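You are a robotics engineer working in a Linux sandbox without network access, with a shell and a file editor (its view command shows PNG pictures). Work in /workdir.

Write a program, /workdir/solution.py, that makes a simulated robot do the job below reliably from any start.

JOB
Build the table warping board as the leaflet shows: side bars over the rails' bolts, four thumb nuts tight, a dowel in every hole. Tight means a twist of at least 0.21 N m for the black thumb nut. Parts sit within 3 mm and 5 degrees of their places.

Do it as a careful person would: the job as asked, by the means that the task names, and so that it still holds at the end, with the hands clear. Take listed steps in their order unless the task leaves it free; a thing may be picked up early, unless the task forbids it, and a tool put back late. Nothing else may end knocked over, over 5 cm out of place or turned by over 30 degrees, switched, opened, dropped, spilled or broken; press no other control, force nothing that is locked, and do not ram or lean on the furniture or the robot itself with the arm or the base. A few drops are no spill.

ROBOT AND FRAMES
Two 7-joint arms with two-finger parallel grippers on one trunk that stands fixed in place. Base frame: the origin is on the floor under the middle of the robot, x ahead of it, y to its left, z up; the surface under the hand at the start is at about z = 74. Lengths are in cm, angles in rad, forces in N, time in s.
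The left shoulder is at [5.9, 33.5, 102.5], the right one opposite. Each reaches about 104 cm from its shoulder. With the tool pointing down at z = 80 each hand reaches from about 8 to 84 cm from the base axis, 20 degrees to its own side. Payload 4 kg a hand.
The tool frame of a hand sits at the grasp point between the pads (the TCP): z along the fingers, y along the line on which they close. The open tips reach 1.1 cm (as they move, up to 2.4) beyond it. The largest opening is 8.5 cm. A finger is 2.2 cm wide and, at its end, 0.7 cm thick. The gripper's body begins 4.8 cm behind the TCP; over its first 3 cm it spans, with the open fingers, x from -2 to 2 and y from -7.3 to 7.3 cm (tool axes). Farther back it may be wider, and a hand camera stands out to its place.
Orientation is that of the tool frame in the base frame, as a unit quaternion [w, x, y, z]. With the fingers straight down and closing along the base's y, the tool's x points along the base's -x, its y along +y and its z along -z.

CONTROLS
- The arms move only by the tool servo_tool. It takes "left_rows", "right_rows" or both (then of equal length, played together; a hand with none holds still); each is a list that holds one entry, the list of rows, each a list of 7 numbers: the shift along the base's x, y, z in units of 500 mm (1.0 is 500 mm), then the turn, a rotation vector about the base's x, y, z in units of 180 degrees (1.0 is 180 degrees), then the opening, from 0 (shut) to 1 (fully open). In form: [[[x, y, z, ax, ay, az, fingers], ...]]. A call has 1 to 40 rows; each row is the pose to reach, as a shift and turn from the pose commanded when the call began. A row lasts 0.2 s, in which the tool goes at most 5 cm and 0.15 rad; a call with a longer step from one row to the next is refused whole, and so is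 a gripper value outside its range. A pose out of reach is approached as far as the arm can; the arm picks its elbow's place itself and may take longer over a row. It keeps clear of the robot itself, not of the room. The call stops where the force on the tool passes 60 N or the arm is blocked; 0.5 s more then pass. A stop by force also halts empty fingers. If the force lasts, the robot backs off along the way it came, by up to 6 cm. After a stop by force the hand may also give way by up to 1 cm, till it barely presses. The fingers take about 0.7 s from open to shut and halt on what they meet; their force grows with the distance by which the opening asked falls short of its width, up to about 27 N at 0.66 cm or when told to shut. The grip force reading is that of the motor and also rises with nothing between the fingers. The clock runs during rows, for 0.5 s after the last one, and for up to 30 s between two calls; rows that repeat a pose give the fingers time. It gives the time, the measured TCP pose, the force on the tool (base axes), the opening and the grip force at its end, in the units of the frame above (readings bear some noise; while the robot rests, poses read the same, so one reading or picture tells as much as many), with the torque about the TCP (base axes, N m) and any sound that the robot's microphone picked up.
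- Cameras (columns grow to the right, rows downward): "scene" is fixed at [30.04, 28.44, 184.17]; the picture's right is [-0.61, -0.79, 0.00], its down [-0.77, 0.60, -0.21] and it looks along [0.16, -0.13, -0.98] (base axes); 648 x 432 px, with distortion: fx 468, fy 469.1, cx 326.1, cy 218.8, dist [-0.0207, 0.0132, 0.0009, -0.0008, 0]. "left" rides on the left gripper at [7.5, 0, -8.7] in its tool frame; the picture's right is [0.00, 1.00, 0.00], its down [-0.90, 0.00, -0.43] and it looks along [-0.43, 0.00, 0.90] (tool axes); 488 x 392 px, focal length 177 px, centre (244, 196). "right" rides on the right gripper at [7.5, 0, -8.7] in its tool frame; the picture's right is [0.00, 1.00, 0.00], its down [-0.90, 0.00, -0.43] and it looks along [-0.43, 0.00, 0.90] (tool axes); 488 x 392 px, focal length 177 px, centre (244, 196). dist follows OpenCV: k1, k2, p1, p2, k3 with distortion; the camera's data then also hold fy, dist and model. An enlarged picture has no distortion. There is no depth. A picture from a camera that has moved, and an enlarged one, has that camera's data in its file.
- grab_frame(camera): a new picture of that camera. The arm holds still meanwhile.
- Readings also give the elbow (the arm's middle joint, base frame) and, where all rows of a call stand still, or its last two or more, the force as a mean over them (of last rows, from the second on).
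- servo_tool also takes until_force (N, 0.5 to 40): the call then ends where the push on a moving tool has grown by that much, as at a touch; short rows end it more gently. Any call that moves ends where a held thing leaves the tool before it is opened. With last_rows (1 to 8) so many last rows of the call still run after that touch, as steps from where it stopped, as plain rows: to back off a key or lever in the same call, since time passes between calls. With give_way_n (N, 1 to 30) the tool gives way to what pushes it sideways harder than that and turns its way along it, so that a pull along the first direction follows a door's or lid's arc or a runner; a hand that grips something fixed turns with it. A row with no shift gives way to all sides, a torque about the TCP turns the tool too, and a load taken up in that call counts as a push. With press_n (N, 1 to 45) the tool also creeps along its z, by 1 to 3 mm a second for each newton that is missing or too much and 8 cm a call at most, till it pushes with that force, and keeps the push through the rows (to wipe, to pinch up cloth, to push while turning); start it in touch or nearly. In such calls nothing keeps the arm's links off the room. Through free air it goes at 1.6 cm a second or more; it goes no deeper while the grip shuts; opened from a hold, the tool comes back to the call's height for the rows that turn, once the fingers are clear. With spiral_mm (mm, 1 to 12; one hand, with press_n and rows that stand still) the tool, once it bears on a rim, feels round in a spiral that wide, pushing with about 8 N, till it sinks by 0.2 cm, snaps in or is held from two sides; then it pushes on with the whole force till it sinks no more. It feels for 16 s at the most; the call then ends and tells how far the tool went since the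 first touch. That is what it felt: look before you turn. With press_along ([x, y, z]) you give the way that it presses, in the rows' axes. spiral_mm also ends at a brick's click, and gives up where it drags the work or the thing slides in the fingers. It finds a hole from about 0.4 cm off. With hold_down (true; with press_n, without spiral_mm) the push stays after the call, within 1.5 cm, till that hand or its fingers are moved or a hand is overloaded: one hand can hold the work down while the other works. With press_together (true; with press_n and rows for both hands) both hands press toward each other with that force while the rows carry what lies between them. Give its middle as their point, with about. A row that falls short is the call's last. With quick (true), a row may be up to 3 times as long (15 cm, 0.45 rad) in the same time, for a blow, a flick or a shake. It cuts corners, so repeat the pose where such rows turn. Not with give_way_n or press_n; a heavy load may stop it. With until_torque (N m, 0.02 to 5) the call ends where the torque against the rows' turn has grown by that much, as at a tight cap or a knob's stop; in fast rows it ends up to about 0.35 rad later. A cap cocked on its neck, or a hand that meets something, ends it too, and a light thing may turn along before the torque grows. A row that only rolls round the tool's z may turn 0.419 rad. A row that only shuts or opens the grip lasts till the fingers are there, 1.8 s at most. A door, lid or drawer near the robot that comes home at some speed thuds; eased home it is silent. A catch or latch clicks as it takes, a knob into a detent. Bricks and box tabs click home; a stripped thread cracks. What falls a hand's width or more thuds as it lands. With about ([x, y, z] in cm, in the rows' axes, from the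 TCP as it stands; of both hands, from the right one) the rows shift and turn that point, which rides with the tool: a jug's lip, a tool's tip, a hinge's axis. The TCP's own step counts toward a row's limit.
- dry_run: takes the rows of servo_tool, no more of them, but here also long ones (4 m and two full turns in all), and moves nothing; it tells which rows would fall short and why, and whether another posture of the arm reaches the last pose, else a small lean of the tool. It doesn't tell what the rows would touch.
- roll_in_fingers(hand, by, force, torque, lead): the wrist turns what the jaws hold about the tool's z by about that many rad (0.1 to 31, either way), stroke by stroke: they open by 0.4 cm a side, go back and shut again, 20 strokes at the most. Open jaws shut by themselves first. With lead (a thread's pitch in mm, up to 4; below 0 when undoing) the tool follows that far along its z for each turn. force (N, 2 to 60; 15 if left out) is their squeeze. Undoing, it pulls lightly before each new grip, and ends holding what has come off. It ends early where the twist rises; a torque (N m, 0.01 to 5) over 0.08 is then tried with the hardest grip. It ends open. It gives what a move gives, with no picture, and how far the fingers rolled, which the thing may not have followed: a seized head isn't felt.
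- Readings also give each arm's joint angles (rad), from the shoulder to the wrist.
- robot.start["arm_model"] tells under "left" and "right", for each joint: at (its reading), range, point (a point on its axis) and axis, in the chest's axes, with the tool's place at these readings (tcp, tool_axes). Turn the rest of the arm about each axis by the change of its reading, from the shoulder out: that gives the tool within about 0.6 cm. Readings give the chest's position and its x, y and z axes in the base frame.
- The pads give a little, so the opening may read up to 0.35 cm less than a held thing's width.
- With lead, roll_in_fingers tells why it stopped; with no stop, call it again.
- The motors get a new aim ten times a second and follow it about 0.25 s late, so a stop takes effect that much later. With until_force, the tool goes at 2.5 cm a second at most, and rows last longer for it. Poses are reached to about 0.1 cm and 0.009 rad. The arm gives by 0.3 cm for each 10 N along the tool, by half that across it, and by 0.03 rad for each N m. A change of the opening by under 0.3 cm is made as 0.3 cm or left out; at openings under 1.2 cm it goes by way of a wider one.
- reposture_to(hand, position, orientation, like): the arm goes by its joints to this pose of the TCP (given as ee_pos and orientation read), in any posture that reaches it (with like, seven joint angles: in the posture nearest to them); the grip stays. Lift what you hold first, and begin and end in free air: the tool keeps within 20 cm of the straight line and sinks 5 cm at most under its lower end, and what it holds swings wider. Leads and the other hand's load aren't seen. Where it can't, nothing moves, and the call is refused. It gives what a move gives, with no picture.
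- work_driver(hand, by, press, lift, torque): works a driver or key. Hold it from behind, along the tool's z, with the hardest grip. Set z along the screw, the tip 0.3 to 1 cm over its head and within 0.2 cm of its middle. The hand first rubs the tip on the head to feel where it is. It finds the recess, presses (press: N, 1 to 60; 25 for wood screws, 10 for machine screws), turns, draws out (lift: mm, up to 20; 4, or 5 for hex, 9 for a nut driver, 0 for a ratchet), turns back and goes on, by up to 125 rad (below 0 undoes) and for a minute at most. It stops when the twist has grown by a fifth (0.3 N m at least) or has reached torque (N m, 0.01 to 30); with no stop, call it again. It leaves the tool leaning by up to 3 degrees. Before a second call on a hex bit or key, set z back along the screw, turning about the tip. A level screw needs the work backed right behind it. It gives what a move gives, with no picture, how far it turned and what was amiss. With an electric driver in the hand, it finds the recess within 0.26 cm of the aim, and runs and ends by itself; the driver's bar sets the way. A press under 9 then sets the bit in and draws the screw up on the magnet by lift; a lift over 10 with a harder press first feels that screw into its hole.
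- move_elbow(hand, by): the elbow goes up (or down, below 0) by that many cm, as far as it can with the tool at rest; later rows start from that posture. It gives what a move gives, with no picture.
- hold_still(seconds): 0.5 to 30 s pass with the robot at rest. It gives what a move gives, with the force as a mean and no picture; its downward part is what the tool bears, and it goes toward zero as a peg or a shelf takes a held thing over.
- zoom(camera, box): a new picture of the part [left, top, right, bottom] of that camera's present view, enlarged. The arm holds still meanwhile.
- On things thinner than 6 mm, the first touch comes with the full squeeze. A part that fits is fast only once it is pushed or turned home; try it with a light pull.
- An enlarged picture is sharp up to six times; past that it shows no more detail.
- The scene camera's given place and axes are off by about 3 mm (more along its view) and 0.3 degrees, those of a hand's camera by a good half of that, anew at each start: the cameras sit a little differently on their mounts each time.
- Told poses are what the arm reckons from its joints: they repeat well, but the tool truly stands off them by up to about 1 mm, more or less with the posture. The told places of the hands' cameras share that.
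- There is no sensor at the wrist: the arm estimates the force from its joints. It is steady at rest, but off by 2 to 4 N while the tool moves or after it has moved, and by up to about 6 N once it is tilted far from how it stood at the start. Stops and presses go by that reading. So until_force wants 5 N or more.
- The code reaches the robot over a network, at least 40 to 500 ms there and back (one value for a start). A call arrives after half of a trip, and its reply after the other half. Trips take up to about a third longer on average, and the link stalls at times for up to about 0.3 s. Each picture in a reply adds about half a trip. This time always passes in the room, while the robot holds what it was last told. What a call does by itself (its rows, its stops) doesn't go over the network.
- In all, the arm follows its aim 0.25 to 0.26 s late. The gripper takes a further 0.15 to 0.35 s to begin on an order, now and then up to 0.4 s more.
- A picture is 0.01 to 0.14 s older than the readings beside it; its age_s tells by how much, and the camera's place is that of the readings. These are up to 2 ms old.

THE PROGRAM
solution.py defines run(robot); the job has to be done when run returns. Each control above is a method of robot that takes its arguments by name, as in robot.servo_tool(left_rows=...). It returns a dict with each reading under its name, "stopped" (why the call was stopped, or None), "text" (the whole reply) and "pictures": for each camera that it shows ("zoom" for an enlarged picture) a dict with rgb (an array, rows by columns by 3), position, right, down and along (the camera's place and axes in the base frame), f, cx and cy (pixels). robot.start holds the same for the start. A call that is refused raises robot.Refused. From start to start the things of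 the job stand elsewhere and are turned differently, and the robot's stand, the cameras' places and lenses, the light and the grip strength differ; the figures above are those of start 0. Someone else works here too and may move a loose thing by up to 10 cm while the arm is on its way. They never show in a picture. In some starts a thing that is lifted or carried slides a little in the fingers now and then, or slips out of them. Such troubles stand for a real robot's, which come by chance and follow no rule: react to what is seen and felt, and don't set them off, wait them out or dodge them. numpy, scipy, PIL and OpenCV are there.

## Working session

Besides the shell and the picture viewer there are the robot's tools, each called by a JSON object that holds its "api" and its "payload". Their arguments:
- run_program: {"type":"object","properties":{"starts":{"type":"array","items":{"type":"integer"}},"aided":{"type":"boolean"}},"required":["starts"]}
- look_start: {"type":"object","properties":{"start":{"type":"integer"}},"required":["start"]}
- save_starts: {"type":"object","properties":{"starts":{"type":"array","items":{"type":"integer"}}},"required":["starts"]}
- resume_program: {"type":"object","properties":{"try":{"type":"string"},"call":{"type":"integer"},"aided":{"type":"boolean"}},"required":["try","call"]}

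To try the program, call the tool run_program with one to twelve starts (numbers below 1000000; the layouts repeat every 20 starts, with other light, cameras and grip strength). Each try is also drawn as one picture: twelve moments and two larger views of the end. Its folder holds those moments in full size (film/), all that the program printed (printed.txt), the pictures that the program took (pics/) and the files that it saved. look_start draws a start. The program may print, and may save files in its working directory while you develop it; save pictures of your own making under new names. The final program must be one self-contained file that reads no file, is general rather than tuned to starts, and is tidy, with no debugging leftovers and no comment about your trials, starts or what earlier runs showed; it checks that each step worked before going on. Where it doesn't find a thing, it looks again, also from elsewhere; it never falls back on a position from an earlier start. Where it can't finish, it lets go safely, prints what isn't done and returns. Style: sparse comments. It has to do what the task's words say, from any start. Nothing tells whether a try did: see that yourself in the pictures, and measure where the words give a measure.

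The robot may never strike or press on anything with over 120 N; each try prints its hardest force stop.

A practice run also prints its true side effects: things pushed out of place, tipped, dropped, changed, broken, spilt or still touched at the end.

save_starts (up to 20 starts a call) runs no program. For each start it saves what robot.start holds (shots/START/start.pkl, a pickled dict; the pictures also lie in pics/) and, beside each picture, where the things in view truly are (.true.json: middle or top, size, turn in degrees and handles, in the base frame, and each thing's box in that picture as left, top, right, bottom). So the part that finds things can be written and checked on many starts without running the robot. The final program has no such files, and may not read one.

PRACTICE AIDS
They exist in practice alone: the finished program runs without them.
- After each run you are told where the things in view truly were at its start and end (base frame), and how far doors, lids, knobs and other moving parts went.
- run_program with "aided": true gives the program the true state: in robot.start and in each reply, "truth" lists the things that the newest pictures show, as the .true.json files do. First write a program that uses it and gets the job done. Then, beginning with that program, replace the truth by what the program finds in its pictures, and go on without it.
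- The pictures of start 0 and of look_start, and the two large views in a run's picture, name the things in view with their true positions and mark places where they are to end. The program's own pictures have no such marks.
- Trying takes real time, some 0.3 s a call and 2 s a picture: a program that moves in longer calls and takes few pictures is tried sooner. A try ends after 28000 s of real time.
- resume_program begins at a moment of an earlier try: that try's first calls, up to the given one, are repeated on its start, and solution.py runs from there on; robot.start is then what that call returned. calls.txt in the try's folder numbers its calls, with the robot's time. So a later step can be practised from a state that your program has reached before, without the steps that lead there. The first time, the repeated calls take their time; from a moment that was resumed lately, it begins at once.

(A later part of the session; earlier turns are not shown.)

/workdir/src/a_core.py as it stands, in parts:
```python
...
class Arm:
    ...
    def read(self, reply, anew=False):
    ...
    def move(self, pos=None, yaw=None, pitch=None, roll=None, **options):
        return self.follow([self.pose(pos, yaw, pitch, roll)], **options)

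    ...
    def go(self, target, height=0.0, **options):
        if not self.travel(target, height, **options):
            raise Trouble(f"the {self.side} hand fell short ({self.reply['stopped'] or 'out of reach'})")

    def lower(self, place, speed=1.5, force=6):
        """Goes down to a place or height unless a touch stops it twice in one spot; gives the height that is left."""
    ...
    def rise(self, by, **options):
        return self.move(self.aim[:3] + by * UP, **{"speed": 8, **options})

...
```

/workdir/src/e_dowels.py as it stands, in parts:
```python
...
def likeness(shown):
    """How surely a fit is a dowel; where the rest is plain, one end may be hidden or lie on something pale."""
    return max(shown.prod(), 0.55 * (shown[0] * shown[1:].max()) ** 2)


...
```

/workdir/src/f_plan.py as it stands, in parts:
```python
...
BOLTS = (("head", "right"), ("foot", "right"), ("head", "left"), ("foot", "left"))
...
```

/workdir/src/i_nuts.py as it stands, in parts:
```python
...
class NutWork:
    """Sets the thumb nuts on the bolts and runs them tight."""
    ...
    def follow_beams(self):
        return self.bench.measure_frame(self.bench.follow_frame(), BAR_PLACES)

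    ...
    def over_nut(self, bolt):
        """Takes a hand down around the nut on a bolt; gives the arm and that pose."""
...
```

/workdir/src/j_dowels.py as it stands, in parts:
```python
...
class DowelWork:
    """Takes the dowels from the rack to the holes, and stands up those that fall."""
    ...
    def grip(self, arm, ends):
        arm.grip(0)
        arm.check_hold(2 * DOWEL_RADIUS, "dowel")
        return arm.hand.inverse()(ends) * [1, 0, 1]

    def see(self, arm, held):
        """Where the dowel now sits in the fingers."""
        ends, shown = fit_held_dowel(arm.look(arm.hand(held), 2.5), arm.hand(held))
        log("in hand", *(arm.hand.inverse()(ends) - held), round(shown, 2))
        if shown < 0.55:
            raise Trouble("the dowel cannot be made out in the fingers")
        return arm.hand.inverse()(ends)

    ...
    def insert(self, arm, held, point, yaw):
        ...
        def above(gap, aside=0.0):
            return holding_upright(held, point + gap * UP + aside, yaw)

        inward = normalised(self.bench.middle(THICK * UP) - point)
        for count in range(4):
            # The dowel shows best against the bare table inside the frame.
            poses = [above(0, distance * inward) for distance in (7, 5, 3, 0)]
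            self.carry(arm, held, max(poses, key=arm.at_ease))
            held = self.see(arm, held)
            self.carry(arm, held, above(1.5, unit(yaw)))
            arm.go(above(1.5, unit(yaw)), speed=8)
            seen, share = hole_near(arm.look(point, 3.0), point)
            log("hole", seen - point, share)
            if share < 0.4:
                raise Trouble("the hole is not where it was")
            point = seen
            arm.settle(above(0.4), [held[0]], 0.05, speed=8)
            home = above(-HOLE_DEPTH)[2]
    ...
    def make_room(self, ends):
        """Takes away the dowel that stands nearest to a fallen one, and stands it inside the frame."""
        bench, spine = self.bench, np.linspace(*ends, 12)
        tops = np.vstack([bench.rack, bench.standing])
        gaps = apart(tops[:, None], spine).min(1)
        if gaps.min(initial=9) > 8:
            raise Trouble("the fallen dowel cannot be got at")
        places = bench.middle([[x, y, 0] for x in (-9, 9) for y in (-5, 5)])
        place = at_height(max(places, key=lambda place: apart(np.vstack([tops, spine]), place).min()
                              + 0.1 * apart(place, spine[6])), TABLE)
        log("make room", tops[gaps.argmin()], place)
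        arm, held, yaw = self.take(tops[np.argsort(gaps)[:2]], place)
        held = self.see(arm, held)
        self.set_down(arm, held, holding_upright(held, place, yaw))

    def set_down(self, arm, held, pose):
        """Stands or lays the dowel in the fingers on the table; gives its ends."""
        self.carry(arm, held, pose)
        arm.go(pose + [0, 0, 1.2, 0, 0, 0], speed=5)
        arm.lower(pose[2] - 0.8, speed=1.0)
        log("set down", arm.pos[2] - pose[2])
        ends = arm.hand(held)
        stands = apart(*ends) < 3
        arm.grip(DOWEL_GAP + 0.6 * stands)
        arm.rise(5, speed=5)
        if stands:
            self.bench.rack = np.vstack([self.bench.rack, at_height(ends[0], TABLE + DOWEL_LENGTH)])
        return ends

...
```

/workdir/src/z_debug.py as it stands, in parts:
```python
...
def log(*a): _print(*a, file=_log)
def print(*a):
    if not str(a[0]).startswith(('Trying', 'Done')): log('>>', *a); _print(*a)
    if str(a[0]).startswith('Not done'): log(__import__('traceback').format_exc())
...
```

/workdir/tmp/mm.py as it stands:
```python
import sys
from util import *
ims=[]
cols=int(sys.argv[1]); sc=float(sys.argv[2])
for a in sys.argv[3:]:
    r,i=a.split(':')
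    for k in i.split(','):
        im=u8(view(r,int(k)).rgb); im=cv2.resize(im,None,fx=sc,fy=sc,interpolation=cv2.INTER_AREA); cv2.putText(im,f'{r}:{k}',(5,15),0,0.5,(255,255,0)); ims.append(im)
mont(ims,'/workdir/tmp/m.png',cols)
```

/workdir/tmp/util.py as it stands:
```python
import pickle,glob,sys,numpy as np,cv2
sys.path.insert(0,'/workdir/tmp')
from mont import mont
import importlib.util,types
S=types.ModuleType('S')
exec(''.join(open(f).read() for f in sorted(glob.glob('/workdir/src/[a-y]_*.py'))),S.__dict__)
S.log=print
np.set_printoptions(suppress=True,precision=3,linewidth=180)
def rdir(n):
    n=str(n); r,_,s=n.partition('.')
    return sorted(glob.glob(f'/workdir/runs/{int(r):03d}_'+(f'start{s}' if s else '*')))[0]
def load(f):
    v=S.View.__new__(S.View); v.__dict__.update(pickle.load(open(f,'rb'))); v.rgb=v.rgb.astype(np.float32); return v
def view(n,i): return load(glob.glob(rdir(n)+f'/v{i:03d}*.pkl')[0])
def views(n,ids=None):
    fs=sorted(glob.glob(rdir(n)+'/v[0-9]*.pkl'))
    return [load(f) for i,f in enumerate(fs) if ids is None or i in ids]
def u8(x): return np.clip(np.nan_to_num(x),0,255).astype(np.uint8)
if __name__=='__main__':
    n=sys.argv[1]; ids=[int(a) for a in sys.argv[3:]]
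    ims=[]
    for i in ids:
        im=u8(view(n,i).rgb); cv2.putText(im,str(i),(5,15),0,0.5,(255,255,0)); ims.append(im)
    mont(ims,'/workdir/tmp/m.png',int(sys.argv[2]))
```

{"api": "resume_program", "payload": {"try": "053_start498", "call": 1106, "aided": true}}

```text
start 498: the program ran to its end; ended at 3022 s after 251 calls; force stops 0; side effects: none; picture: runs/055_start498/film.png
truly, at the start (base frame, cm): head rail middle [60.0, 27.5, 75.7], turned -83.0 degrees; foot rail middle [57.0, 53.5, 76.3], turned 2.0 degrees; side bar middle [56.7, 60.5, 75.8], turned -88.0 degrees; side bar middle [56.5, 67.5, 75.8], turned -88.0 degrees; birch dowel middle [51.2, -0.9, 80.3], turned -89.0 degrees; birch dowel middle [51.2, -5.4, 80.3], turned -89.0 degrees; birch dowel middle [51.2, -9.9, 80.3], turned -89.0 degrees; birch dowel middle [51.3, -14.4, 80.3], turned -89.0 degrees; birch dowel middle [55.7, -0.9, 80.3], turned -89.0 degrees; birch dowel middle [55.7, -5.4, 80.3], turned -89.0 degrees; birch dowel middle [55.7, -9.9, 80.3], turned -89.0 degrees; birch dowel middle [55.8, -14.4, 80.3], turned -89.0 degrees; birch dowel middle [60.2, -0.8, 80.3], turned -89.0 degrees; birch dowel middle [60.2, -5.3, 80.3], turned -89.0 degrees; birch dowel middle [60.2, -9.8, 80.3], turned -89.0 degrees; birch dowel middle [60.3, -14.3, 80.3], turned -89.0 degrees
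truly, at the end (base frame, cm): head rail middle [60.2, 27.2, 75.7], turned -86.0 degrees; foot rail middle [36.3, 25.6, 75.7], turned -86.0 degrees; side bar middle [49.3, 10.5, 75.2], turned -86.0 degrees; side bar middle [47.2, 42.4, 75.2], turned -86.0 degrees; birch dowel middle [59.8, 32.2, 80.1], turned -53.0 degrees; birch dowel middle [36.8, 17.6, 80.1], turned -62.0 degrees; birch dowel middle [49.3, 42.5, 80.1], turned -104.0 degrees; birch dowel middle [40.6, 41.9, 80.1], turned -28.0 degrees; birch dowel middle [42.7, 10.0, 80.1], turned -82.0 degrees; birch dowel middle [53.7, 42.8, 80.1], turned -40.0 degrees; birch dowel middle [45.0, 42.2, 80.1], turned -36.0 degrees; birch dowel middle [51.5, 10.6, 80.1], turned -50.0 degrees; birch dowel middle [59.5, 37.1, 80.1], turned -31.0 degrees; birch dowel middle [60.2, 27.1, 80.1], turned 149.0 degrees; birch dowel middle [55.9, 10.9, 80.1], turned -72.0 degrees; birch dowel middle [47.1, 10.3, 80.1], turned -61.0 degrees
dowels done
```

```bash
cd /workdir
W=150 ./lv 055_start498 | grep -E "TROUBLE|fallen|to stand|to lie|drag|lies|set down|make room|DOWEL|>>" | cut -c1-170 | sed -n 1,40p; sed -n '/def to_drag/,/def stand_up/p' src/j_dowels.py
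```

```text
24/59: DOWEL right [ 28.  -56.   85.8] [134.53   0.  ] 229.803
25/61: TROUBLE the dowel is not where it was
38/93: fallen? [np.float32(0.01)]
41/99: fallen? []
44/105: fallen? [np.float32(0.0)]
47/111: fallen? [np.float32(0.01)]
50/117: fallen? [np.float32(0.01), np.float32(0.0)]
53/124: fallen? [np.float32(0.02)]
56/130: fallen? [np.float32(0.04), np.float32(0.03), np.float32(0.02), np.float32(0.01)]
59/136: fallen? [np.float32(0.21), np.float32(0.08), np.float32(0.07), np.float32(0.07)]
62/142: fallen [67.01 36.52 74.35] [57.46 39.55 78.89] [0.92 0.2  1.  ]
65/148: fallen [66.99 36.5  74.38] [57.45 39.52 78.95] [0.88 0.2  1.  ]
65/148: make room [59.65 37.37 85.48] [43.95 17.28 74.  ]
65/148: DOWEL left [59.65 37.37 85.48] [184.12   0.  ] 156.730
67/155: set down 1.618
70/167: fallen [67.   36.5  74.38] [57.46 39.54 78.92] [1.  0.2 1. ]
70/167: to stand left 2.8 [58.55 39.19 80.19  2.83  0.3   0.  ] [49.43 27.81 84.48  3.98 -0.84  0.  ]
71/169: lies [-0.02 -0.05 -0.02] [-0.01 -0.08  0.01] [1.   0.26 1.  ]
71/169: set down -0.147
71/169: DOWEL right [44.08 17.16 85.  ] [232.97   0.  ] 229.829
75/203: DOWEL left [48.39 26.66 85.  ] [170.77   0.  ] 184.116
91/250: >> dowels done
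    def to_drag(self, ends, around):
        """How to roll or slide a dowel toward more room: arm, pose, stroke and the share of it that the dowel goes."""
        axis = normalised((ends[1] - ends[0]) * [1, 1, 0])
        side, spine, options = np.cross(UP, axis), np.linspace(*ends, 12), []
        moves = [(sign * side, lead, 2 * (1.0 - lead), 0.5) for sign in (-1, 1) for lead in (0, 0.35, 0.7)]
        moves += [(sign * axis, 0, stroke, 1.0) for sign in (-1, 1) for stroke in (4, 8, 12)]
        for move, spot, flip, arm in itertools.product(moves, (6, 3, 8), (-1, 1), self.bench.arms):
            way, lead, stroke, share = move
            tips = spine[spot] + lead * way + DOWEL_RADIUS * UP
            angles = arm.yaw_near(tips, np.arctan2(*(flip * side)[1::-1])), 0, 0
            pose = np.r_[tips + tip_depth(0) * UP, angles]
            room = room_at(spine + share * stroke * way, around, 0.3)
            if room.min() > 0.35 and arm.can_work(pose, CLEAR_HEIGHT) and all(
                    clearance(self.skins[0], tips + k * stroke * way, angles, around) > 0.05 for k in (0, 0.5, 1)):
                worth = min(np.sort(room)[-3], 2.6) - 0.02 * stroke - 0.01 * abs(spot - 6) - 0.3 * arm.effort(pose)
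                options.append((worth, arm, pose, stroke * way, share))
        return options and max(options, key=lambda option: option[0])[1:]

    def stand_up(self, ends):
```

```bash
cd /workdir && cat src/b_beams.py src/c_calib.py; W=150 ./lv 053_start539 | sed -n 14,40p
```

```text
TABLE, BOARD = 74.0, 0.6
THICK, LAP, BOLT_TOP, HOLE_RADIUS = 2.4, 1.2, 3.4, 0.62


class Shape:
    """Edges of a wooden part as points with outward normals; the origin is the middle of its underside."""

    def __init__(self, name, length, holes):
        self.name, self.length = name, length
        self.holes = np.array([[x, y, THICK] for x, y in holes])
        self.points, self.normals, self.drops = np.zeros((0, 3)), np.zeros((0, 3)), np.zeros(0)
        self.groups = np.zeros(0, int)
        for k, hole in enumerate(self.holes):
            self.add_circle(hole, HOLE_RADIUS, k)

    @property
    def corners(self):
        return np.array([[x * self.length / 2, y, THICK] for x in (-1, 1) for y in (-2, 2)])

    @property
    def uppermost(self):
        """The edge points that stay in view once the frame is put together."""
        return (self.points[:, 2] == THICK) & (self.groups != -3)

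    @property
    def telling(self):
        """The laps of a rail or the bolt holes of a bar."""
        return ~self.uppermost & (self.groups != -2)

    def spine(self, pitch=1.0):
        return np.array([[x, 0, THICK] for x in np.arange(2 - self.length / 2, self.length / 2 - 1.9, pitch)])

    def add(self, points, normals, drop, group):
        self.points = np.vstack([self.points, points])
        self.normals = np.vstack([self.normals, np.broadcast_to(normals, points.shape)])
        self.drops = np.r_[self.drops, np.full(len(points), drop)]
        self.groups = np.r_[self.groups, np.full(len(points), group)]

    def add_circle(self, centre, radius, group):
        around = circle(int(40 * radius))
        self.add(centre + radius * around, -around, 0.0, group)

    def add_line(self, start, end, normal, pitch=0.6, group=-1):
        count = int(np.linalg.norm(np.subtract(end, start)) / pitch) + 1
        self.add(np.linspace(start, end, count), normal, start[2], group)


def rail_shape(name, holes):
    shape = Shape(name, 36.0, [(x, 0) for x in holes])
    for side in (-1, 1):
        shape.add_line([-13.5, 2 * side, THICK], [13.5, 2 * side, THICK], [0, side, 0])
        shape.add_line([18 * side, -1.6, LAP], [18 * side, 1.6, LAP], [side, 0, 0], 0.25, -2)
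        for end in (-1, 1):
            shape.add_line([15 * end, 2 * side, LAP], [17.7 * end, 2 * side, LAP], [0, side, 0], 0.4)
    return shape


def bar_shape():
    shape = Shape("side bar", 28.0, [(x, 0) for x in (-6.6, -2.2, 2.2, 6.6)])
    for side in (-1, 1):
        shape.add_line([-13.6, 2 * side, THICK], [13.6, 2 * side, THICK], [0, side, 0])
        shape.add_line([14 * side, -1.6, THICK], [14 * side, 1.6, THICK], [side, 0, 0], 0.25, -2)
        shape.add_circle(np.array([12 * side, 0, THICK]), 0.37, -3)
    return shape


HEAD, FOOT, BAR = rail_shape("head rail", (-10, -5, 0)), rail_shape("foot rail", (8,)), bar_shape()


def find_holes(view, z):
    """Dark round spots in wood."""
    step = 0.15
    grid = view.patch(z, step)
    rgb = np.nan_to_num(view.sample(grid))
    light = wood_light(rgb)
    around = ring_mean(light, 0.9 / step, 1.4 / step)
    response = 1 - (ring_mean(light, 0, 0.45 / step) + 2) / (around + 2)
    wood = ring_mean(redness(blurred(rgb, 1.0)) > 0.22, 0.9 / step, 1.4 / step)
    return grid[peaks(response * (wood > 0.9), 0.2, 13)][:40]


def edge_contrast(view, shape, poses, gap):
    """For each pose and edge point, how clearly wood ends there (up to 1); NaN out of view."""
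    light = wood_light(view.rgb)
    light = np.dstack([light, redness(blurred(view.rgb, 1.0))])
    sides = [view.sample(np.stack([pose(shape.points + s * gap * shape.normals) for pose in poses]), light)
             for s in (-1, 1)]
    step = (sides[0][..., 0] - sides[1][..., 0]) / (np.abs(sides[0][..., 0]) + 5)
    return np.clip(step / 0.3, -0.3, 1) * (sides[0][..., 1] > 0.2)


def match(view, shape, poses, gap):
    """Agreement of the outline, the ends and the holes with the picture, for each pose."""
    contrast = np.nan_to_num(edge_contrast(view, shape, poses, gap), nan=0.3)
    parts = [shape.groups == -1, shape.groups == -2, shape.groups >= 0]
    return sum(weight * contrast[:, part].mean(1) for weight, part in zip((0.45, 0.15, 0.4), parts))


def shows(view, shape, pose):
    """Whether the part of a beam that should be in the picture is there."""
    contrast = edge_contrast(view, shape, [pose], 0.25)[0][view.in_front(pose(shape.points))]
    log("shows", np.nanmean(contrast).round(2))
    return np.nanmean(contrast) > 0.5


def best_of(view, shape, poses, gap):
    scores = np.concatenate([match(view, shape, poses[k:k + 4000], gap) for k in range(0, len(poses), 4000)])
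    return poses[int(np.argmax(scores))]


def best_near(view, shape, pose, reach=0.6, step=0.15):
    """The best match on a grid of small shifts and turns."""
    shifts = np.arange(-reach, reach + 1e-6, step)
    poses = [pose * Pose.flat([x, y, 0], a / 14) for x, y, a in itertools.product(shifts, repeat=3)]
    return best_of(view, shape, poses, 1.2 * step)


def edge_pixels(view, shape, pose, reach, use=None):
    """Finds the edges within reach of where the pose puts them: indices and pixels."""
    eye = pose.inverse()(view.origin) - shape.points
    face = shape.drops * np.sum(eye * shape.normals, 1) / eye[:, 2]
    offsets = np.linspace(-1, 1, 41) * (reach + 0.06)
    lines = pose(shape.points[:, None] + offsets[:, None] * shape.normals[:, None])
    rgb = view.sample(lines)
    light = wood_light(rgb)
    pixel = np.linalg.norm(eye, axis=1).mean() / view.f
    found, good = steepest(-light, offsets, pixel)
    good &= redness(rgb[:, :5].mean(1)) > 0.2
    good &= (light[:, :8].mean(1) - light[:, -8:].mean(1) > 0.1 * light[:, :8].mean(1))
    good &= (face < -0.02) | (face > reach + 0.1) | (shape.drops == 0)
    if use is not None:
        good &= use
    index = np.flatnonzero(good)
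    return index, view.project(pose(shape.points[index] + found[index, None] * shape.normals[index]))


def edge_errors(view, shape, pose, index, pixels):
    eye, rays = pose.inverse()(view.origin), view.rays(pixels) @ pose.axes
    points = shape.points[index]
    hits = eye + rays * ((points[:, 2] - eye[2]) / rays[:, 2])[:, None]
    return np.sum((hits - points) * shape.normals[index], 1)


LEVEL = np.array([1.0, 1.0, 0.1, 0.0003, 0.0003, 0.1])
ON_TABLE = LEVEL * [1, 1, 0.01, 1, 1, 1]


def fit_edges(view, shape, pose, freedom=LEVEL, use=None, reaches=(0.25, 0.12, 0.08)):
    """Refines a pose; freedom gives the expected size of each of its errors. Also returns the edge points that fit.

    Blur makes wood look a little wider or narrower, so that is fitted as well."""
    pixel = np.linalg.norm(view.origin - pose.pos) / view.f
    start, change, noise, freedom = pose, np.zeros(7), max(0.4 * pixel, 0.015), np.r_[freedom, 0.5 * pixel]
    for reach in reaches:
        index, pixels = edge_pixels(view, shape, pose, max(reach, 1.5 * pixel), use)

        def errors(values):
            return (edge_errors(view, shape, start.nudged(values[:6]), index, pixels) - values[6]) / noise

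        change = least_squares(lambda v: np.r_[soften(errors(v) / max(reach / 0.1, 1)), v / freedom], change,
                               x_scale=[1, 1, 1, 0.1, 0.1, 0.1, 1], max_nfev=25).x
        pose = start.nudged(change[:6])
    return pose, np.isin(np.arange(len(shape.points)), index[np.abs(errors(change)) < 2.5])


def find_beams(view, shape, base_z):
    """Poses of the parts of this shape in a picture with their scores, best first."""
    anchors = shape.holes[:max(1, len(shape.holes) // 2 + 1)] * [1, 1, 0]
    guesses = [Pose.flat(at_height(hole, base_z), yaw) * Pose.flat(-anchor, 0)
               for hole in find_holes(view, base_z + THICK) for anchor in anchors
               for yaw in np.arange(0, 2 * PI, 0.035)]
    if not guesses:
        return []
    scores = np.concatenate([match(view, shape, guesses[k:k + 4000], 0.35) for k in range(0, len(guesses), 4000)])
    found = []
    for k in np.argsort(-scores)[:300]:
        if scores[k] > 0.4 and len(found) < 5 and all(np.linalg.norm(guesses[k].pos - p.pos) > 2 for p in found):
            found.append(guesses[k])
    results = []
    for pose in found:
        pose = best_near(view, shape, pose, 0.3)
        pose, _ = fit_edges(view, shape, pose, LEVEL * [1, 1, 5, 1, 1, 1], reaches=(0.3, 0.2))
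        results.append((match(view, shape, [pose], 0.25)[0], pose))
    return sorted(results, key=lambda result: -result[0])


def borne_out(shape, inliers):
    holes = np.mean([inliers[shape.groups == k].mean() > 0.5 for k in range(len(shape.holes))])
    return inliers[(shape.groups == -1) & shape.uppermost].mean() > 0.55 and holes > 0.6


def best_leaning(view, shape, pose):
    """The best match among poses that may also be raised and tilted."""
    rng = np.random.default_rng(0)
    for share, gap in ((1.0, 0.7), (0.6, 0.5), (0.3, 0.3), (0.12, 0.2)):
        changes = share * rng.normal(size=(3000, 6)) * [2.5, 1.2, 1.5, 0.1, 0.07, 0.07]
        pose = best_of(view, shape, [pose] + [pose.nudged(change) for change in changes], gap)
    return pose


def fit_beam(view, shape, guess, covered):
    """The exact pose of a beam near a guess, or None if the picture doesn't bear it out."""
    guess = best_near(view, shape, Pose.flat(at_height(guess.pos, TABLE) if covered else guess.pos, guess.yaw))
    if covered:
        pose, inliers = fit_edges(view, shape, guess, ON_TABLE, shape.uppermost)
        return pose if borne_out(shape, inliers) else None
    fits = [fit_edges(view, shape, guess, np.array([1, 1, 0.5, 0.001, 0.05, 0.1]))]
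    if fits[0][1][shape.uppermost].mean() < 0.85:
        fits.append(fit_edges(view, shape, best_leaning(view, shape, guess), np.array([1, 1, 0.5, 0.05, 0.05, 0.1])))
    pose, inliers = max(fits, key=lambda fit: fit[1].mean() - 0.2 * fit[0].tilt)
    return pose if borne_out(shape, inliers) and inliers[shape.telling].mean() > 0.15 else None


def fit_held_beam(view, shape, pose):
    """The pose of a beam in the fingers, where it may have slid or swung."""
    pivot = Pose.flat([0, 0, THICK - 0.8], 0)
    for steps in ([0], np.arange(-5, 6)):
        trials = [(pose * pivot).nudged([0.2 * x, 0, -0.15 * z, 0, 0.025 * swing, 0]) * pivot.inverse()
                  for x, z, swing in itertools.product(steps, repeat=3)]
        found, inliers = fit_edges(view, shape, best_of(view, shape, trials, 0.15),
                                   np.array([0.3, 0.1, 0.3, 0.004, 0.04, 0.01]), reaches=(0.2, 0.1, 0.06))
        local = (found(shape.points) - view.tcp) @ view.tool
        shown = (local[:, 0] > 1.3) & (local[:, 0] < 9.8)
        log("held", inliers[shown].mean(), (pose.inverse() * found).pos, found.tilt)
        if inliers[shown].mean() > 0.8:
            return found
    if inliers[shown].mean() < 0.5:
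        raise Trouble(f"the {shape.name} cannot be made out in the fingers")
    return found


def calibrate(arm, bar, height):
    """Finds how the camera sits on the hand by looking at a side bar from several sides."""
    middle = bar([0, 0, THICK])
    easy = arm.easy_yaw(middle)
    views, marks = [], []
    for distance, turn, pitch, roll in ((24, 0, 0, 0), (16, 0, -0.35, 0), (16, 0, 0.35, 0), (14, 1.5, 0, 0),
                                        (17, 0.7, 0, 0.3), (17, -0.7, 0, -0.3), (14, -1.5, 0, 0)):
        target = facing(middle, distance, (easy + turn, pitch, roll))
        if arm.reach_margin(target[:3], target[3:]) < 0 or not arm.travel(target, height):
            continue
        view = arm.look(bar(BAR.holes), 4.0)
        pose, inliers = fit_edges(view, BAR, best_near(view, BAR, bar), np.array([1, 1, 0.5, 0.02, 0.02, 0.1]))
        marks += [(view, hole, view.project(pose(hole)))
                  for k, hole in enumerate(BAR.holes) if inliers[BAR.groups == k].mean() > 0.6]
        views.append(view)
    if len({id(view) for view, _, _ in marks}) < max(4, len(views) - 1):
        raise Trouble("the camera could not be checked against a side bar")

    def errors(values):
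        pose = bar.nudged(np.r_[values[6:9], 0, 0, values[9]])
        for view in views:
            view.set_mount(values[:6])
        misses = [view.on_plane(pixel, pose(hole)[2]) - pose(hole) for view, hole, pixel in marks]
        return np.r_[np.array(misses)[:, :2].ravel() / 0.05, values[:3] / 0.18, values[3:6] / 0.004]

    fit = least_squares(errors, np.zeros(10), loss="soft_l1")
    log("calib", len(marks), fit.x, fit.fun[:-6].std() * 0.05)
    if np.percentile(np.abs(fit.fun), 90) > 3:
        raise Trouble("the side bar moved while the camera was checked")
    arm.mount, arm.calibrated = fit.x[:6], True
21/48: shows 1.0
21/48: carry 49
22/54: held 0.769 [0.04 0.03 0.01] 0.006
22/54: held 0.769 [0.04 0.03 0.01] 0.006
22/54: settled 1 0.038
22/54: down -0.170
23/62: located head [54.437, 21.457, 73.877] -89.92 0.001
24/64: located foot [46.45, 46.075, 74.444] 178.25 0.004
25/66: shows 1.0
25/66: carry 41
25/66: FORCED DROP foot 3 40
25/66: TROUBLE the load is not in the fingers
28/80: located foot [40.69, 46.031, 74.435] 178.32 0.004
29/82: shows 1.0
29/82: carry 39
30/87: held 0.928 [ 0.06  0.03 -0.01] 0.002
30/87: settled 2 0.062
30/87: down -0.006
31/96: frame True [54.5, 21.54, 73.92] -90.03 ('foot', [0.08, -24.01], 0.07)
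32/98: located right [45.495, 53.943, 74.485] 0.32 0.003
33/100: shows 1.0
33/100: carry 31
33/100: FORCED DROP right 10 30
33/100: TROUBLE the load is not in the fingers
49/142: TROUBLE the side bar is nowhere to be seen
58/161: unwound [ 0.12  0.06  0.15  1.56 -0.01  1.53  0.03]
61/170: located right [42.427, 38.917, 74.953] -174.62 0.05
```

```bash
cd /workdir && awk '/^make room/{f=1} f{print; n++} n>32{exit}' runs/055_start498/log.txt | cut -c1-175; python3 tmp/mm.py 3 1.0 55.498:66,67,68
```

```text
make room [59.65 37.37 85.48] [43.95 17.28 74.  ]
DOWEL left [59.65 37.37 85.48] [184.12   0.  ] 156.73096835815178
  [2854] l [59.66 37.34 90.4 ] [183.9  -0.3  -0.1] F [0.5 1.1 0.6] M [-0.17, 0.04, 0.02] w 2.84 j [-0.1  0.7  0.   1.4 -0.   1.1  0. ]
  view 66 call 150
top [-0.15 -0.3   0.  ] 0.89 lean 0.0
  [2856] l [59.45 37.05 88.51] [183.9  -0.2  -0.1] F [1.7 2.3 0.8] M [-0.29, 0.19, -0.01] w 2.84 j [-0.1  0.7  0.   1.4 -0.   1.1  0. ]
  [2858] l [59.51 37.03 84.89] [183.9  -0.2  -0.1] F [-0.3  2.3  1.5] M [-0.23, -0.14, 0.03] w 2.84 j [-0.1  0.7  0.   1.5 -0.   1.   0. ]
  [2860] l [59.51 37.05 84.93] [183.9  -0.2  -0.2] F [-0.3  2.8  1.7] M [-0.16, -0.12, 0.04] w 1.16 j [-0.1  0.7  0.   1.5 -0.   1.   0. ]
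  [2861] l [59.52 37.06 87.67] [183.9  -0.2  -0.1] F [1.7 0.6 0. ] M [-0.16, 0.19, -0.18] w 1.16 j [-0.1  0.7  0.   1.4 -0.   1.   0. ]
  view 67 call 155
in hand [ 0.02  0.02 -0.04] [-0.    0.14 -0.04] 0.83
carry 14 [88.2, 88.2, 88.2, 87.7, 86.6, 86.6, 86.6, 86.6, 86.6, 86.6, 86.6, 86.6, 86.6, 86.6]
  [2863] l [59.49 37.09 88.27] [183.9  -0.2  -0.1] F [ 1.2  1.4 -0.5] M [-0.29, -0.04, -0.19] w 1.16 j [-0.1  0.7  0.   1.4 -0.   1.   0. ]
  [2867] l [43.99 17.42 86.63] [156.7  -0.2   0.7] F [1.5 0.8 0.2] M [-0.02, 0.25, -0.12] w 1.16 j [ 0.3  0.5 -0.1  1.9  0.1  0.8 -0. ]
  [2868] l [44.08 17.36 86.03] [156.7  -0.1   0.8] F [0.3 1.2 7.3] M [-0.09, 0.17, -0.01] w 1.16 j [ 0.3  0.5 -0.1  1.9  0.1  0.8 -0. ]
  [2869] l [44.06 17.36 86.03] [156.7   0.3   0.9] F [0.4 0.3 0.8] M [0.01, -0.05, 0.01] w 1.16 j [ 0.3  0.5 -0.1  1.9  0.1  0.8 -0. ] stopped in row 3 (left hand): the force 
set down 1.6183559646769936
  [2871] l [44.04 17.39 86.03] [156.7  -0.    0.5] F [0.5 0.  0.4] M [0.07, 0.0, 0.03] w 3.36 j [ 0.3  0.5 -0.1  1.9  0.1  0.8 -0. ]
  [2872] l [44.   17.44 91.09] [156.7  -0.2   0.7] F [ 0.9  0.4 -0.7] M [0.05, -0.03, -0.2] w 3.36 j [ 0.3  0.4 -0.1  1.8  0.   0.9 -0. ]
  [2876] l [60.67 37.78 93.22] [184.7  -0.5  -0.1] F [ 2.  -0.4 -0.6] M [0.07, 0.32, -0.19] w 8.53 j [-0.1  0.7  0.1  1.3 -0.   1.2  0. ]
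  view 68 call 163
  [2878] l [53.35 30.29 93.03] [184.7  -0.5  -0. ] F [ 0.8 -0.7  1.7] M [0.15, -0.03, -0.16] w 8.53 j [ 0.1  0.5  0.   1.6 -0.   1.1 -0.1]
  view 69 call 165
  [2881] l [52.23 44.19 93.09] [184.8  -0.5  -0. ] F [ 0.6  1.7 -0.7] M [-0.26, -0.05, 0.0] w 8.53 j [-0.2  0.5  0.1  1.6 -0.   1.1  0.2]
  view 70 call 167
fallen [67.   36.5  74.38] [57.46 39.54 78.92] [1.  0.2 1. ]
to stand left 2.8 [58.55 39.19 80.19  2.83  0.3   0.  ] [49.43 27.81 84.48  3.98 -0.84  0.  ]
  [2885] l [58.5  39.19 82.64] [162.3  17.   -0.3] F [0.4 0.3 2.5] M [-0.06, 0.0, -0.12] w 2.76 j [-0.3  0.6 -0.1  1.8 -0.1  0.4  0.6]
  view 71 call 169
lies [-0.02 -0.05 -0.02] [-0.01 -0.08  0.01] [1.   0.26 1.  ]
  [2887] l [58.56 39.11 81.71] [162.3  17.   -0.3] F [1.3 0.6 2.1] M [-0.01, 0.23, -0.14] w 2.76 j [-0.3  0.7 -0.1  1.8 -0.1  0.4  0.6]
  [2889] l [58.52 39.1  80.08] [162.3  17.   -0.3] F [1.6 0.6 1.7] M [0.01, 0.25, -0.04] w 2.76 j [-0.3  0.7 -0.2  1.8 -0.1  0.4  0.6]
  [2890] l [58.53 39.11 80.11] [162.4  17.4   0.1] F [ 0.7 -0.3  0.5] M [0.16, -0.04, -0.08] w 1.2 j [-0.3  0.7 -0.2  1.8 -0.1  0.4  0.6]
```

View /workdir/tmp/m.png

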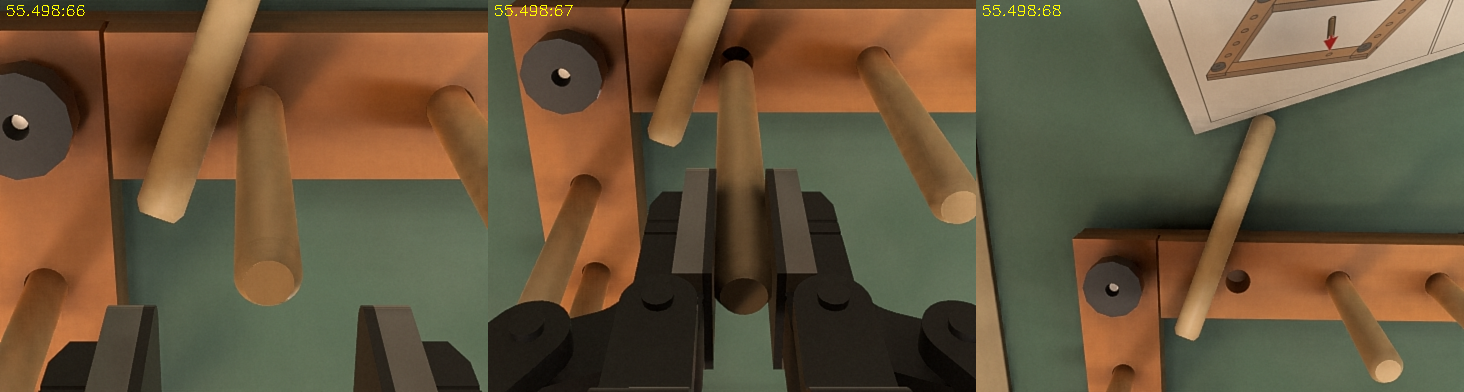

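```bash
cd /workdir && cat > tmp/sl.py <<'E'
import glob, re, sys, numpy as np
def nums(s): return [float(x) for x in re.findall(r'-?\d+\.?\d*(?:e-?\d+)?', s)]
for f in sorted(glob.glob('/workdir/runs/*/log.txt')):
    r, s = re.search(r'(\d+)_start(\d+)', f).groups()
    if int(r) < int(sys.argv[1]): continue
    out = []; n_ = 0; forced = 0; prev = ''
    for l in open(f):
        if l.startswith('  '): continue
        n = nums(l)
        if l.startswith('in hand') and len(n) == 7:
            n_ += 1
            if np.abs(n[:6]).max() > 0.3: out.append('D' + str(np.round([n[0], n[2], n[3]], 1).tolist()))
        elif l.startswith('in hand') and np.abs(n[:3]).max() > 0.2: out.append('N' + str(np.round(n[:4], 2).tolist()))
        elif l.startswith('held') and np.abs(n[1:4]).max() > 0.25: out.append('B' + str(np.round(n[1:5], 2).tolist()))
        elif l.startswith('dowel down') and abs(n[0]) > 0.35: out.append('down%.1f' % n[0])
        elif l.startswith('TROUBLE') and not prev.startswith('FORCED'): out.append('T:' + l[8:34].strip())
        prev = l
    if out: print(r, s, n_, *out)
E
python3 tmp/sl.py 49 | cut -c1-330
```

```text
049 414 14 D[1.4, -0.5, -0.2] T:the dowel cannot be made o T:the load is not in the fin T:the load is not in the fin
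049 520 12 N[0.02, -0.01, 0.23, 0.0]
050 442 12 T:the load is not in the fin T:the load is not in the fin
050 450 12 T:the load is not in the fin
050 491 13 T:the load is not in the fin T:the load is not in the fin
050 516 12 B[0.11, -0.0, -0.47, 0.01] N[0.12, 0.01, -0.4, 0.18]
051 401 12 T:the head rail has moved T:the foot rail has moved T:the load is not in the fin T:the side bar has moved T:the thumb nut has moved T:the thumb nut has moved T:the dowel is not where it T:the dowel is not where it T:the dowel is not where it T:the dowel is not where it T:the dowel is not in the fi T:the hole is not wh
051 406 13 T:the head rail has moved T:the side bar has moved B[-0.04, 0.0, -0.57, 0.0] T:the side bar has moved T:the load is not in the fin T:the thumb nut has moved T:the thumb nut has moved T:the dowel is not where it T:the left hand fell short ( T:the dowel is not where it T:a hole has lost its dowel
051 409 13 T:the head rail has moved T:the side bar has moved T:the thumb nut has moved T:the hole is not where it w T:the dowel is not where it T:the dowel is not where it
051 412 12 T:the head rail has moved T:the thumb nut has moved T:the thumb nut has moved T:the dowel is not where it T:the dowel is not where it
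053 400 13 T:the right hand fell short T:the right hand fell short T:the load is not in the fin D[-0.8, -0.3, 0.1] T:the load is not in the fin T:the left hand fell short (
053 498 15 B[0.06, 0.09, -0.4, 0.0] D[0.3, -0.7, -0.0] down1.7 D[-0.8, -0.0, 0.1] T:the load is not in the fin D[-0.4, 1.0, 0.0] down0.9 T:no dowel can be brought to T:the dowel is not where it T:the dowel is not where it T:the dowel is not where it
053 499 13 down1.7 D[-0.9, -0.5, 0.1]
053 507 15 T:the hole is not where it w T:no dowel can be brought to
053 533 13 T:the dowel is not where it T:the dowel is not where it T:the right hand fell short D[-0.2, 0.9, 0.0] down0.8
053 535 14 T:a load could not be brough
053 539 12 T:the side bar is nowhere to B[0.04, -0.05, -0.34, 0.03] B[0.05, -0.02, -0.37, 0.03]
054 498 0 T:the dowel is not where it T:the fallen dowel cannot be T:the fallen dowel cannot be T:the fallen dowel cannot be T:the fallen dowel cannot be T:the fallen dowel cannot be T:the fallen dowel cannot be T:the fallen dowel cannot be T:the fallen dowel cannot be T:the fallen dowel cannot be T:the fallen dowel cannot be T:
055 498 3 T:the dowel is not where it
```

```bash
cd /workdir && python3 - <<'E'
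p='src/j_dowels.py'; s=open(p).read()
s=s.replace("""        held = self.see(arm, held)
        self.set_down(arm""","""        self.set_down(arm""")
s=s.replace("""        arm.go(pose + [0, 0, 1.2, 0, 0, 0], speed=5)
        arm.lower(pose[2] - 0.8, speed=1.0)
""","""        arm.lower(pose[2] - 0.8, speed=1.0)
""")
open(p,'w').write(s)
import pickle,glob
for r in ('053_start473','053_start539','053_start507'):
    print(r,[f[-8:-4] for f in sorted(glob.glob(f'runs/{r}/state*.pkl')) if pickle.load(open(f,'rb'))['step']=='fill'][:1])
E
cat > tmp/p_retest.py <<'E'

def _retest(self):
    w = NutWork(self.bench); w.threaded = set(BOLTS)
    w.follow_beams()
    for bolt in BOLTS:
        arm, pose = w.over_nut(bolt)
        arm.grip(0); y0 = arm.angles[0]; m0 = arm.reply[arm.side + '_moment'][2]
        out = []
        for k in range(8):
            arm.move(yaw=arm.aim[3] - 0.02, rest=2)
            out.append((round(float(y0 - arm.angles[0]), 3), round(arm.reply[arm.side + '_moment'][2] - m0, 2)))
            if abs(out[-1][1]) > 0.33: break
        arm.grip(4.2); arm.rise(3)
        print('RETEST', bolt, out)
DowelWork.fill_all = _retest
E
```

```text
053_start473 ['0413']
053_start539 ['0645']
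053_start507 ['0459']
```

```bash
cd /workdir && ./mk 53.473 413 tmp/p_retest.py
```

```text
(no output)
```

{"api": "resume_program", "payload": {"try": "053_start473", "call": 413, "aided": true}}

```text
start 473: the program ran to its end; ended at 1526 s after 69 calls; force stops 0; side effects: none; picture: runs/056_start473/film.png
truly, at the start (base frame, cm): head rail middle [50.5, 11.8, 75.7], turned -91.0 degrees; foot rail middle [45.0, 42.8, 76.3], turned -4.0 degrees; side bar middle [45.6, 49.8, 75.8], turned -94.0 degrees; side bar middle [46.1, 56.7, 75.8], turned -94.0 degrees; birch dowel middle [39.5, -10.7, 80.3], turned -90.0 degrees; birch dowel middle [39.5, -15.2, 80.3], turned -90.0 degrees; birch dowel middle [39.5, -19.7, 80.3], turned -90.0 degrees; birch dowel middle [39.5, -24.2, 80.3], turned -90.0 degrees; birch dowel middle [44.0, -10.7, 80.3], turned -90.0 degrees; birch dowel middle [44.0, -15.2, 80.3], turned -90.0 degrees; birch dowel middle [44.0, -19.7, 80.3], turned -90.0 degrees; birch dowel middle [44.0, -24.2, 80.3], turned -90.0 degrees; birch dowel middle [48.5, -10.7, 80.3], turned -90.0 degrees; birch dowel middle [48.5, -15.2, 80.3], turned -90.0 degrees; birch dowel middle [48.5, -19.7, 80.3], turned -90.0 degrees; birch dowel middle [48.5, -24.2, 80.3], turned -90.0 degrees
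truly, at the end (base frame, cm): head rail middle [50.1, 14.5, 75.7], turned -92.0 degrees; foot rail middle [26.2, 15.3, 75.7], turned -92.0 degrees; side bar middle [37.6, -1.1, 75.2], turned -92.0 degrees; side bar middle [38.7, 30.9, 75.2], turned -92.0 degrees; birch dowel middle [39.5, -10.7, 80.3], turned -90.0 degrees; birch dowel middle [39.5, -15.2, 80.3], turned -90.0 degrees; birch dowel middle [39.5, -19.7, 80.3], turned -90.0 degrees; birch dowel middle [39.5, -24.2, 80.3], turned -90.0 degrees; birch dowel middle [44.0, -10.7, 80.3], turned -90.0 degrees; birch dowel middle [44.0, -15.2, 80.3], turned -90.0 degrees; birch dowel middle [44.0, -19.7, 80.3], turned -90.0 degrees; birch dowel middle [44.0, -24.2, 80.3], turned -90.0 degrees; birch dowel middle [48.5, -10.7, 80.3], turned -90.0 degrees; birch dowel middle [48.5, -15.2, 80.3], turned -90.0 degrees; birch dowel middle [48.5, -19.7, 80.3], turned -90.0 degrees; birch dowel middle [48.5, -24.2, 80.3], turned -90.0 degrees
RETEST ('head', 'right') [(0.008, 0.24), (0.033, 0.2), (0.053, 0.16), (0.076, 0.02), (0.093, 0.22), (0.115, 0.2), (0.137, 0.25), (0.152, 0.27)]
RETEST ('foot', 'right') [(0.012, 0.13), (0.03, 0.19), (0.054, 0.11), (0.07, 0.08), (0.098, -0.04), (0.116, -0.08), (0.136, 0.0), (0.152, -0.09)]
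RETEST ('head', 'left') [(0.01, 0.26), (0.033, 0.07), (0.049, 0.14), (0.075, 0.38)]
RETEST ('foot', 'left') [(0.011, 0.09), (0.028, 0.31), (0.045, 0.45)]
dowels done
```

```bash
cd /workdir && grep -E "^  \[|on bolt|>>" runs/056_start473/log.txt | cut -c1-118 | sed -n 3,45p; grep -E -B1 "^rolled" runs/053_start473/log.txt | grep -E -A1 "twist" | cut -c1-330 | head -12
```

```text
  [1422] r [ 34.   -44.86 107.97] [180.1  -0.1   0.1] F [ 0.6 -0.2  1. ] M [-0.07, 0.11, 0.01] w 8.51 j [ 0.3 -0.   0.
  [1426] l [ 34.86  14.91 103.4 ] [178.5  -0.2   0.5] F [ 0.   0.4 -0.9] M [-0.03, 0.07, 0.04] w 8.47 j [ 0.4  0.1 -0.
  [1429] l [45.66  1.91 93.55] [141.2  -0.2   0.1] F [-1.4  0.  -0.2] M [-0.06, -0.05, -0.07] w 8.47 j [ 0.5  0.6 -0.2
  [1431] l [44.06 10.39 93.6 ] [141.4  -0.    0.3] F [-1.   0.1 -1.4] M [0.01, -0.2, -0.08] w 8.47 j [ 0.4  0.4 -0.3  
on bolt [-0.03 -0.02  1.55]
  [1434] l [49.83 -1.65 81.09] [210.2  -0.2  -0.1] F [-1.4 -0.6 -0.8] M [0.07, -0.31, 0.1] w 4.2 j [ 0.7  0.8  0.1  1.
  [1436] l [49.84 -1.63 79.31] [210.1  -0.1  -0. ] F [-0.1 -0.2  0. ] M [0.08, 0.04, 0.13] w 4.2 j [ 0.7  0.8  0.1  1.
  [1438] l [49.83 -1.63 79.31] [210.1  -0.1  -0. ] F [-0.2 -1.1  0.8] M [0.46, 0.16, 0.13] w 2.79 j [ 0.7  0.8  0.1  1
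  [1439] l [49.81 -1.62 79.3 ] [209.7  -0.1  -0.1] F [ 0.2 -0.9  0.9] M [0.38, 0.29, 0.37] w 2.79 j [ 0.7  0.8  0.1  1
  [1440] l [49.84 -1.59 79.3 ] [208.2  -0.2  -0.1] F [-2.3 -2.   1. ] M [0.02, 0.04, 0.33] w 2.79 j [ 0.7  0.8  0.   1
  [1441] l [49.87 -1.57 79.29] [207.1  -0.    0.1] F [-3.6 -0.1  0.7] M [-0.03, -0.18, 0.29] w 2.79 j [ 0.7  0.8  0.  
  [1443] l [49.88 -1.56 79.29] [205.8  -0.1  -0. ] F [-1.3 -0.8 -0.6] M [-0.23, -0.2, 0.15] w 2.79 j [ 0.7  0.8  0.   
  [1444] l [49.87 -1.56 79.29] [204.8  -0.1  -0. ] F [-1.9  0.1  1.2] M [-0.1, -0.12, 0.35] w 2.79 j [ 0.7  0.8  0.   
  [1445] l [49.87 -1.56 79.28] [203.5  -0.2  -0. ] F [-3.5  1.8 -0.5] M [-0.26, -0.35, 0.33] w 2.79 j [ 0.7  0.9  0.  
  [1446] l [49.87 -1.56 79.28] [202.3   0.   -0.1] F [-1.6  0.3 -1.4] M [0.11, -0.09, 0.38] w 2.75 j [ 0.7  0.8  0.   
  [1447] l [49.86 -1.57 79.27] [201.4   0.   -0.1] F [-2.6  0.9 -0.1] M [-0.08, -0.18, 0.4] w 2.75 j [ 0.7  0.8  0.   
  [1449] l [49.88 -1.61 79.31] [200.9   0.2   0.4] F [-1.5 -0.1 -1. ] M [0.08, -0.25, 0.14] w 4.25 j [ 0.7  0.8  0.   
  [1450] l [49.88 -1.64 82.34] [200.9   0.2   0.2] F [-0.9 -1.4 -1.3] M [0.27, 0.05, -0.08] w 4.29 j [ 0.7  0.8  0.   
>> RETEST ('head', 'right') [(0.008, 0.24), (0.033, 0.2), (0.053, 0.16), (0.076, 0.02), (0.093, 0.22), (0.115, 0.2), (
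  [1453] l [23.21  3.76 93.61] [119.7  -0.1  -0.1] F [-1.4  0.  -1.2] M [0.02, -0.34, 0.23] w 8.47 j [ 0.7  0.2 -0.4  
  [1455] l [27.53 10.67 93.6 ] [119.9  -0.    0.2] F [-1.5 -1.2 -1.2] M [0.08, -0.21, 0.13] w 8.47 j [ 0.5  0.2 -0.3  
on bolt [0.01 0.08 1.47]
  [1458] l [25.92 -0.98 81.  ] [188.7  -0.1   0.1] F [-1.6  0.8 -1.3] M [-0.26, -0.29, 0.03] w 4.29 j [ 1.   0.6 -0.1 
  [1460] l [26.05 -1.   79.14] [188.7  -0.    0.2] F [-2.   0.8  0.4] M [-0.21, -0.4, 0.04] w 4.29 j [ 1.   0.6 -0.1  
  [1461] l [26.03 -0.97 79.18] [188.6  -0.    0.2] F [-1.5  1.  -0.3] M [0.05, -0.2, 0.02] w 2.73 j [ 1.   0.6 -0.1  2
  [1462] l [26.03 -0.97 79.18] [187.9  -0.    0.1] F [-1.1  0.1 -0.7] M [-0.17, -0.26, 0.15] w 2.73 j [ 1.   0.6 -0.1 
  [1464] l [26.02 -0.95 79.18] [186.9  -0.    0.1] F [-1.3  0.3 -0.1] M [-0.1, -0.36, 0.21] w 2.73 j [ 1.   0.6 -0.1  
  [1465] l [25.97 -0.93 79.18] [185.5   0.    0. ] F [-1.1  0.6  1.2] M [-0.14, -0.22, 0.13] w 2.73 j [ 1.   0.6 -0.1 
  [1466] l [25.98 -0.93 79.18] [184.6   0.    0. ] F [-2.5  2.7  1. ] M [-0.39, -0.16, 0.1] w 2.68 j [ 1.   0.6 -0.1  
  [1467] l [26.06 -0.95 79.19] [183.   -0.1  -0.1] F [-0.7  1.9  0.7] M [-0.36, -0.15, -0.02] w 2.68 j [ 0.9  0.6 -0.1
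  [1468] l [26.02 -0.94 79.19] [181.9   0.   -0.1] F [ 0.9  2.3 -1. ] M [-0.05, -0.23, -0.06] w 2.64 j [ 0.9  0.6 -0.1
  [1469] l [25.97 -0.96 79.21] [180.8   0.   -0.1] F [-0.8  0.  -1.8] M [-0.06, -0.2, 0.02] w 2.64 j [ 0.9  0.6 -0.1  
  [1471] l [26.03 -1.01 79.21] [179.9  -0.   -0.2] F [-1.8  2.6  1.4] M [-0.13, -0.15, -0.07] w 2.64 j [ 0.9  0.6 -0.1
  [1472] l [26.03 -1.01 79.2 ] [179.4   0.1  -0.1] F [-1.8 -0.8 -1.1] M [0.17, -0.24, -0.09] w 4.2 j [ 0.9  0.6 -0.1  
  [1473] l [25.94 -1.   82.24] [179.4   0.2  -0. ] F [-1.5 -0.5 -0.9] M [0.09, -0.09, -0.1] w 4.2 j [ 0.9  0.5 -0.2  2
>> RETEST ('foot', 'right') [(0.012, 0.13), (0.03, 0.19), (0.054, 0.11), (0.07, 0.08), (0.098, -0.04), (0.116, -0.08),
  [1476] l [45.3  30.83 93.63] [175.9   0.    0.5] F [-0.7 -1.2 -1.8] M [0.19, -0.17, -0.01] w 8.51 j [ 0.   0.3 -0.  
  [1478] l [38.03 36.18 93.69] [175.9   0.2   0.2] F [-0.7 -1.1 -0.1] M [0.16, -0.17, 0.06] w 8.51 j [-0.1  0.2 -0.   
on bolt [-0.08  0.07  1.53]
  [1481] l [50.71 30.44 81.02] [244.6  -0.1  -0.1] F [-0.6  0.7 -1.3] M [-0.2, 0.06, -0.07] w 4.25 j [ 0.2  0.6  0.2  
  [1483] l [50.66 30.39 79.26] [244.6  -0.1  -0.1] F [-0.4  1.2  0.2] M [-0.25, -0.1, 0.13] w 4.25 j [ 0.2  0.7  0.2  
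  [1484] l [50.64 30.41 79.29] [245.   -0.1  -0.1] F [-0.4  0.7  1.7] M [-0.01, 0.14, 0.29] w 2.64 j [ 0.2  0.7  0.2  
  [1486] l [50.67 30.4  79.28] [244.4  -0.1   0.1] F [-0.3  0.2  0.6] M [0.08, 0.16, 0.55] w 2.64 j [ 0.2  0.7  0.2  1
  [519] r [50.29 -1.   79.35] [193.    0.3  -0.3] F [1.3 1.8 1.3] M [-0.39, 0.32, -0.01] w 3.92 j [ 0.6  0.8 -0.   1.5  0.   0.8 -0.4] fingers rolled: 2.374 strokes: 3 stopped: the twist at the wrist rose to the torque asked for
rolled 2.374 38.1 1 0 [-0.14  0.01 -0.61]
--
  [534] r [50.42 -1.06 79.36] [280.7   0.1   0.1] F [0.5 0.7 1.7] M [-0.21, 0.15, 0.04] w 3.92 j [ 0.4  0.9 -0.4  1.4  0.4  0.9  0.8] fingers rolled: 0.017 strokes: 2 stopped: the twist at the wrist rose to the torque asked for
rolled 0.017 38.1 2 0 [-0.01 -0.05 -0.6 ]
--
  [587] l [50.37 -1.27 79.29] [141.4   0.1  -0. ] F [-1.   0.3  0.6] M [-0.15, -0.16, -0.03] w 4.2 j [ 0.5  0.9 -0.3  1.4  0.3  0.9 -0.2] fingers rolled: 1.885 strokes: 3 stopped: the twist at the wrist rose to the torque asked for
rolled 1.885 1.9 1 0 [-0.06 -0.05 -0.01]
--
  [601] l [50.39 -1.24 79.32] [209.8  -0.1  -0.1] F [-2.2 -0.9 -0.9] M [0.02, -0.41, 0.09] w 4.16 j [ 0.6  0.9 -0.   1.4  0.   0.9 -1.2] fingers rolled: 0.035 strokes: 2 stopped: the twist at the wrist rose to the torque asked for
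rolled 0.035 1.9 2 0 [-0.04 -0.02  0.02]
--
```

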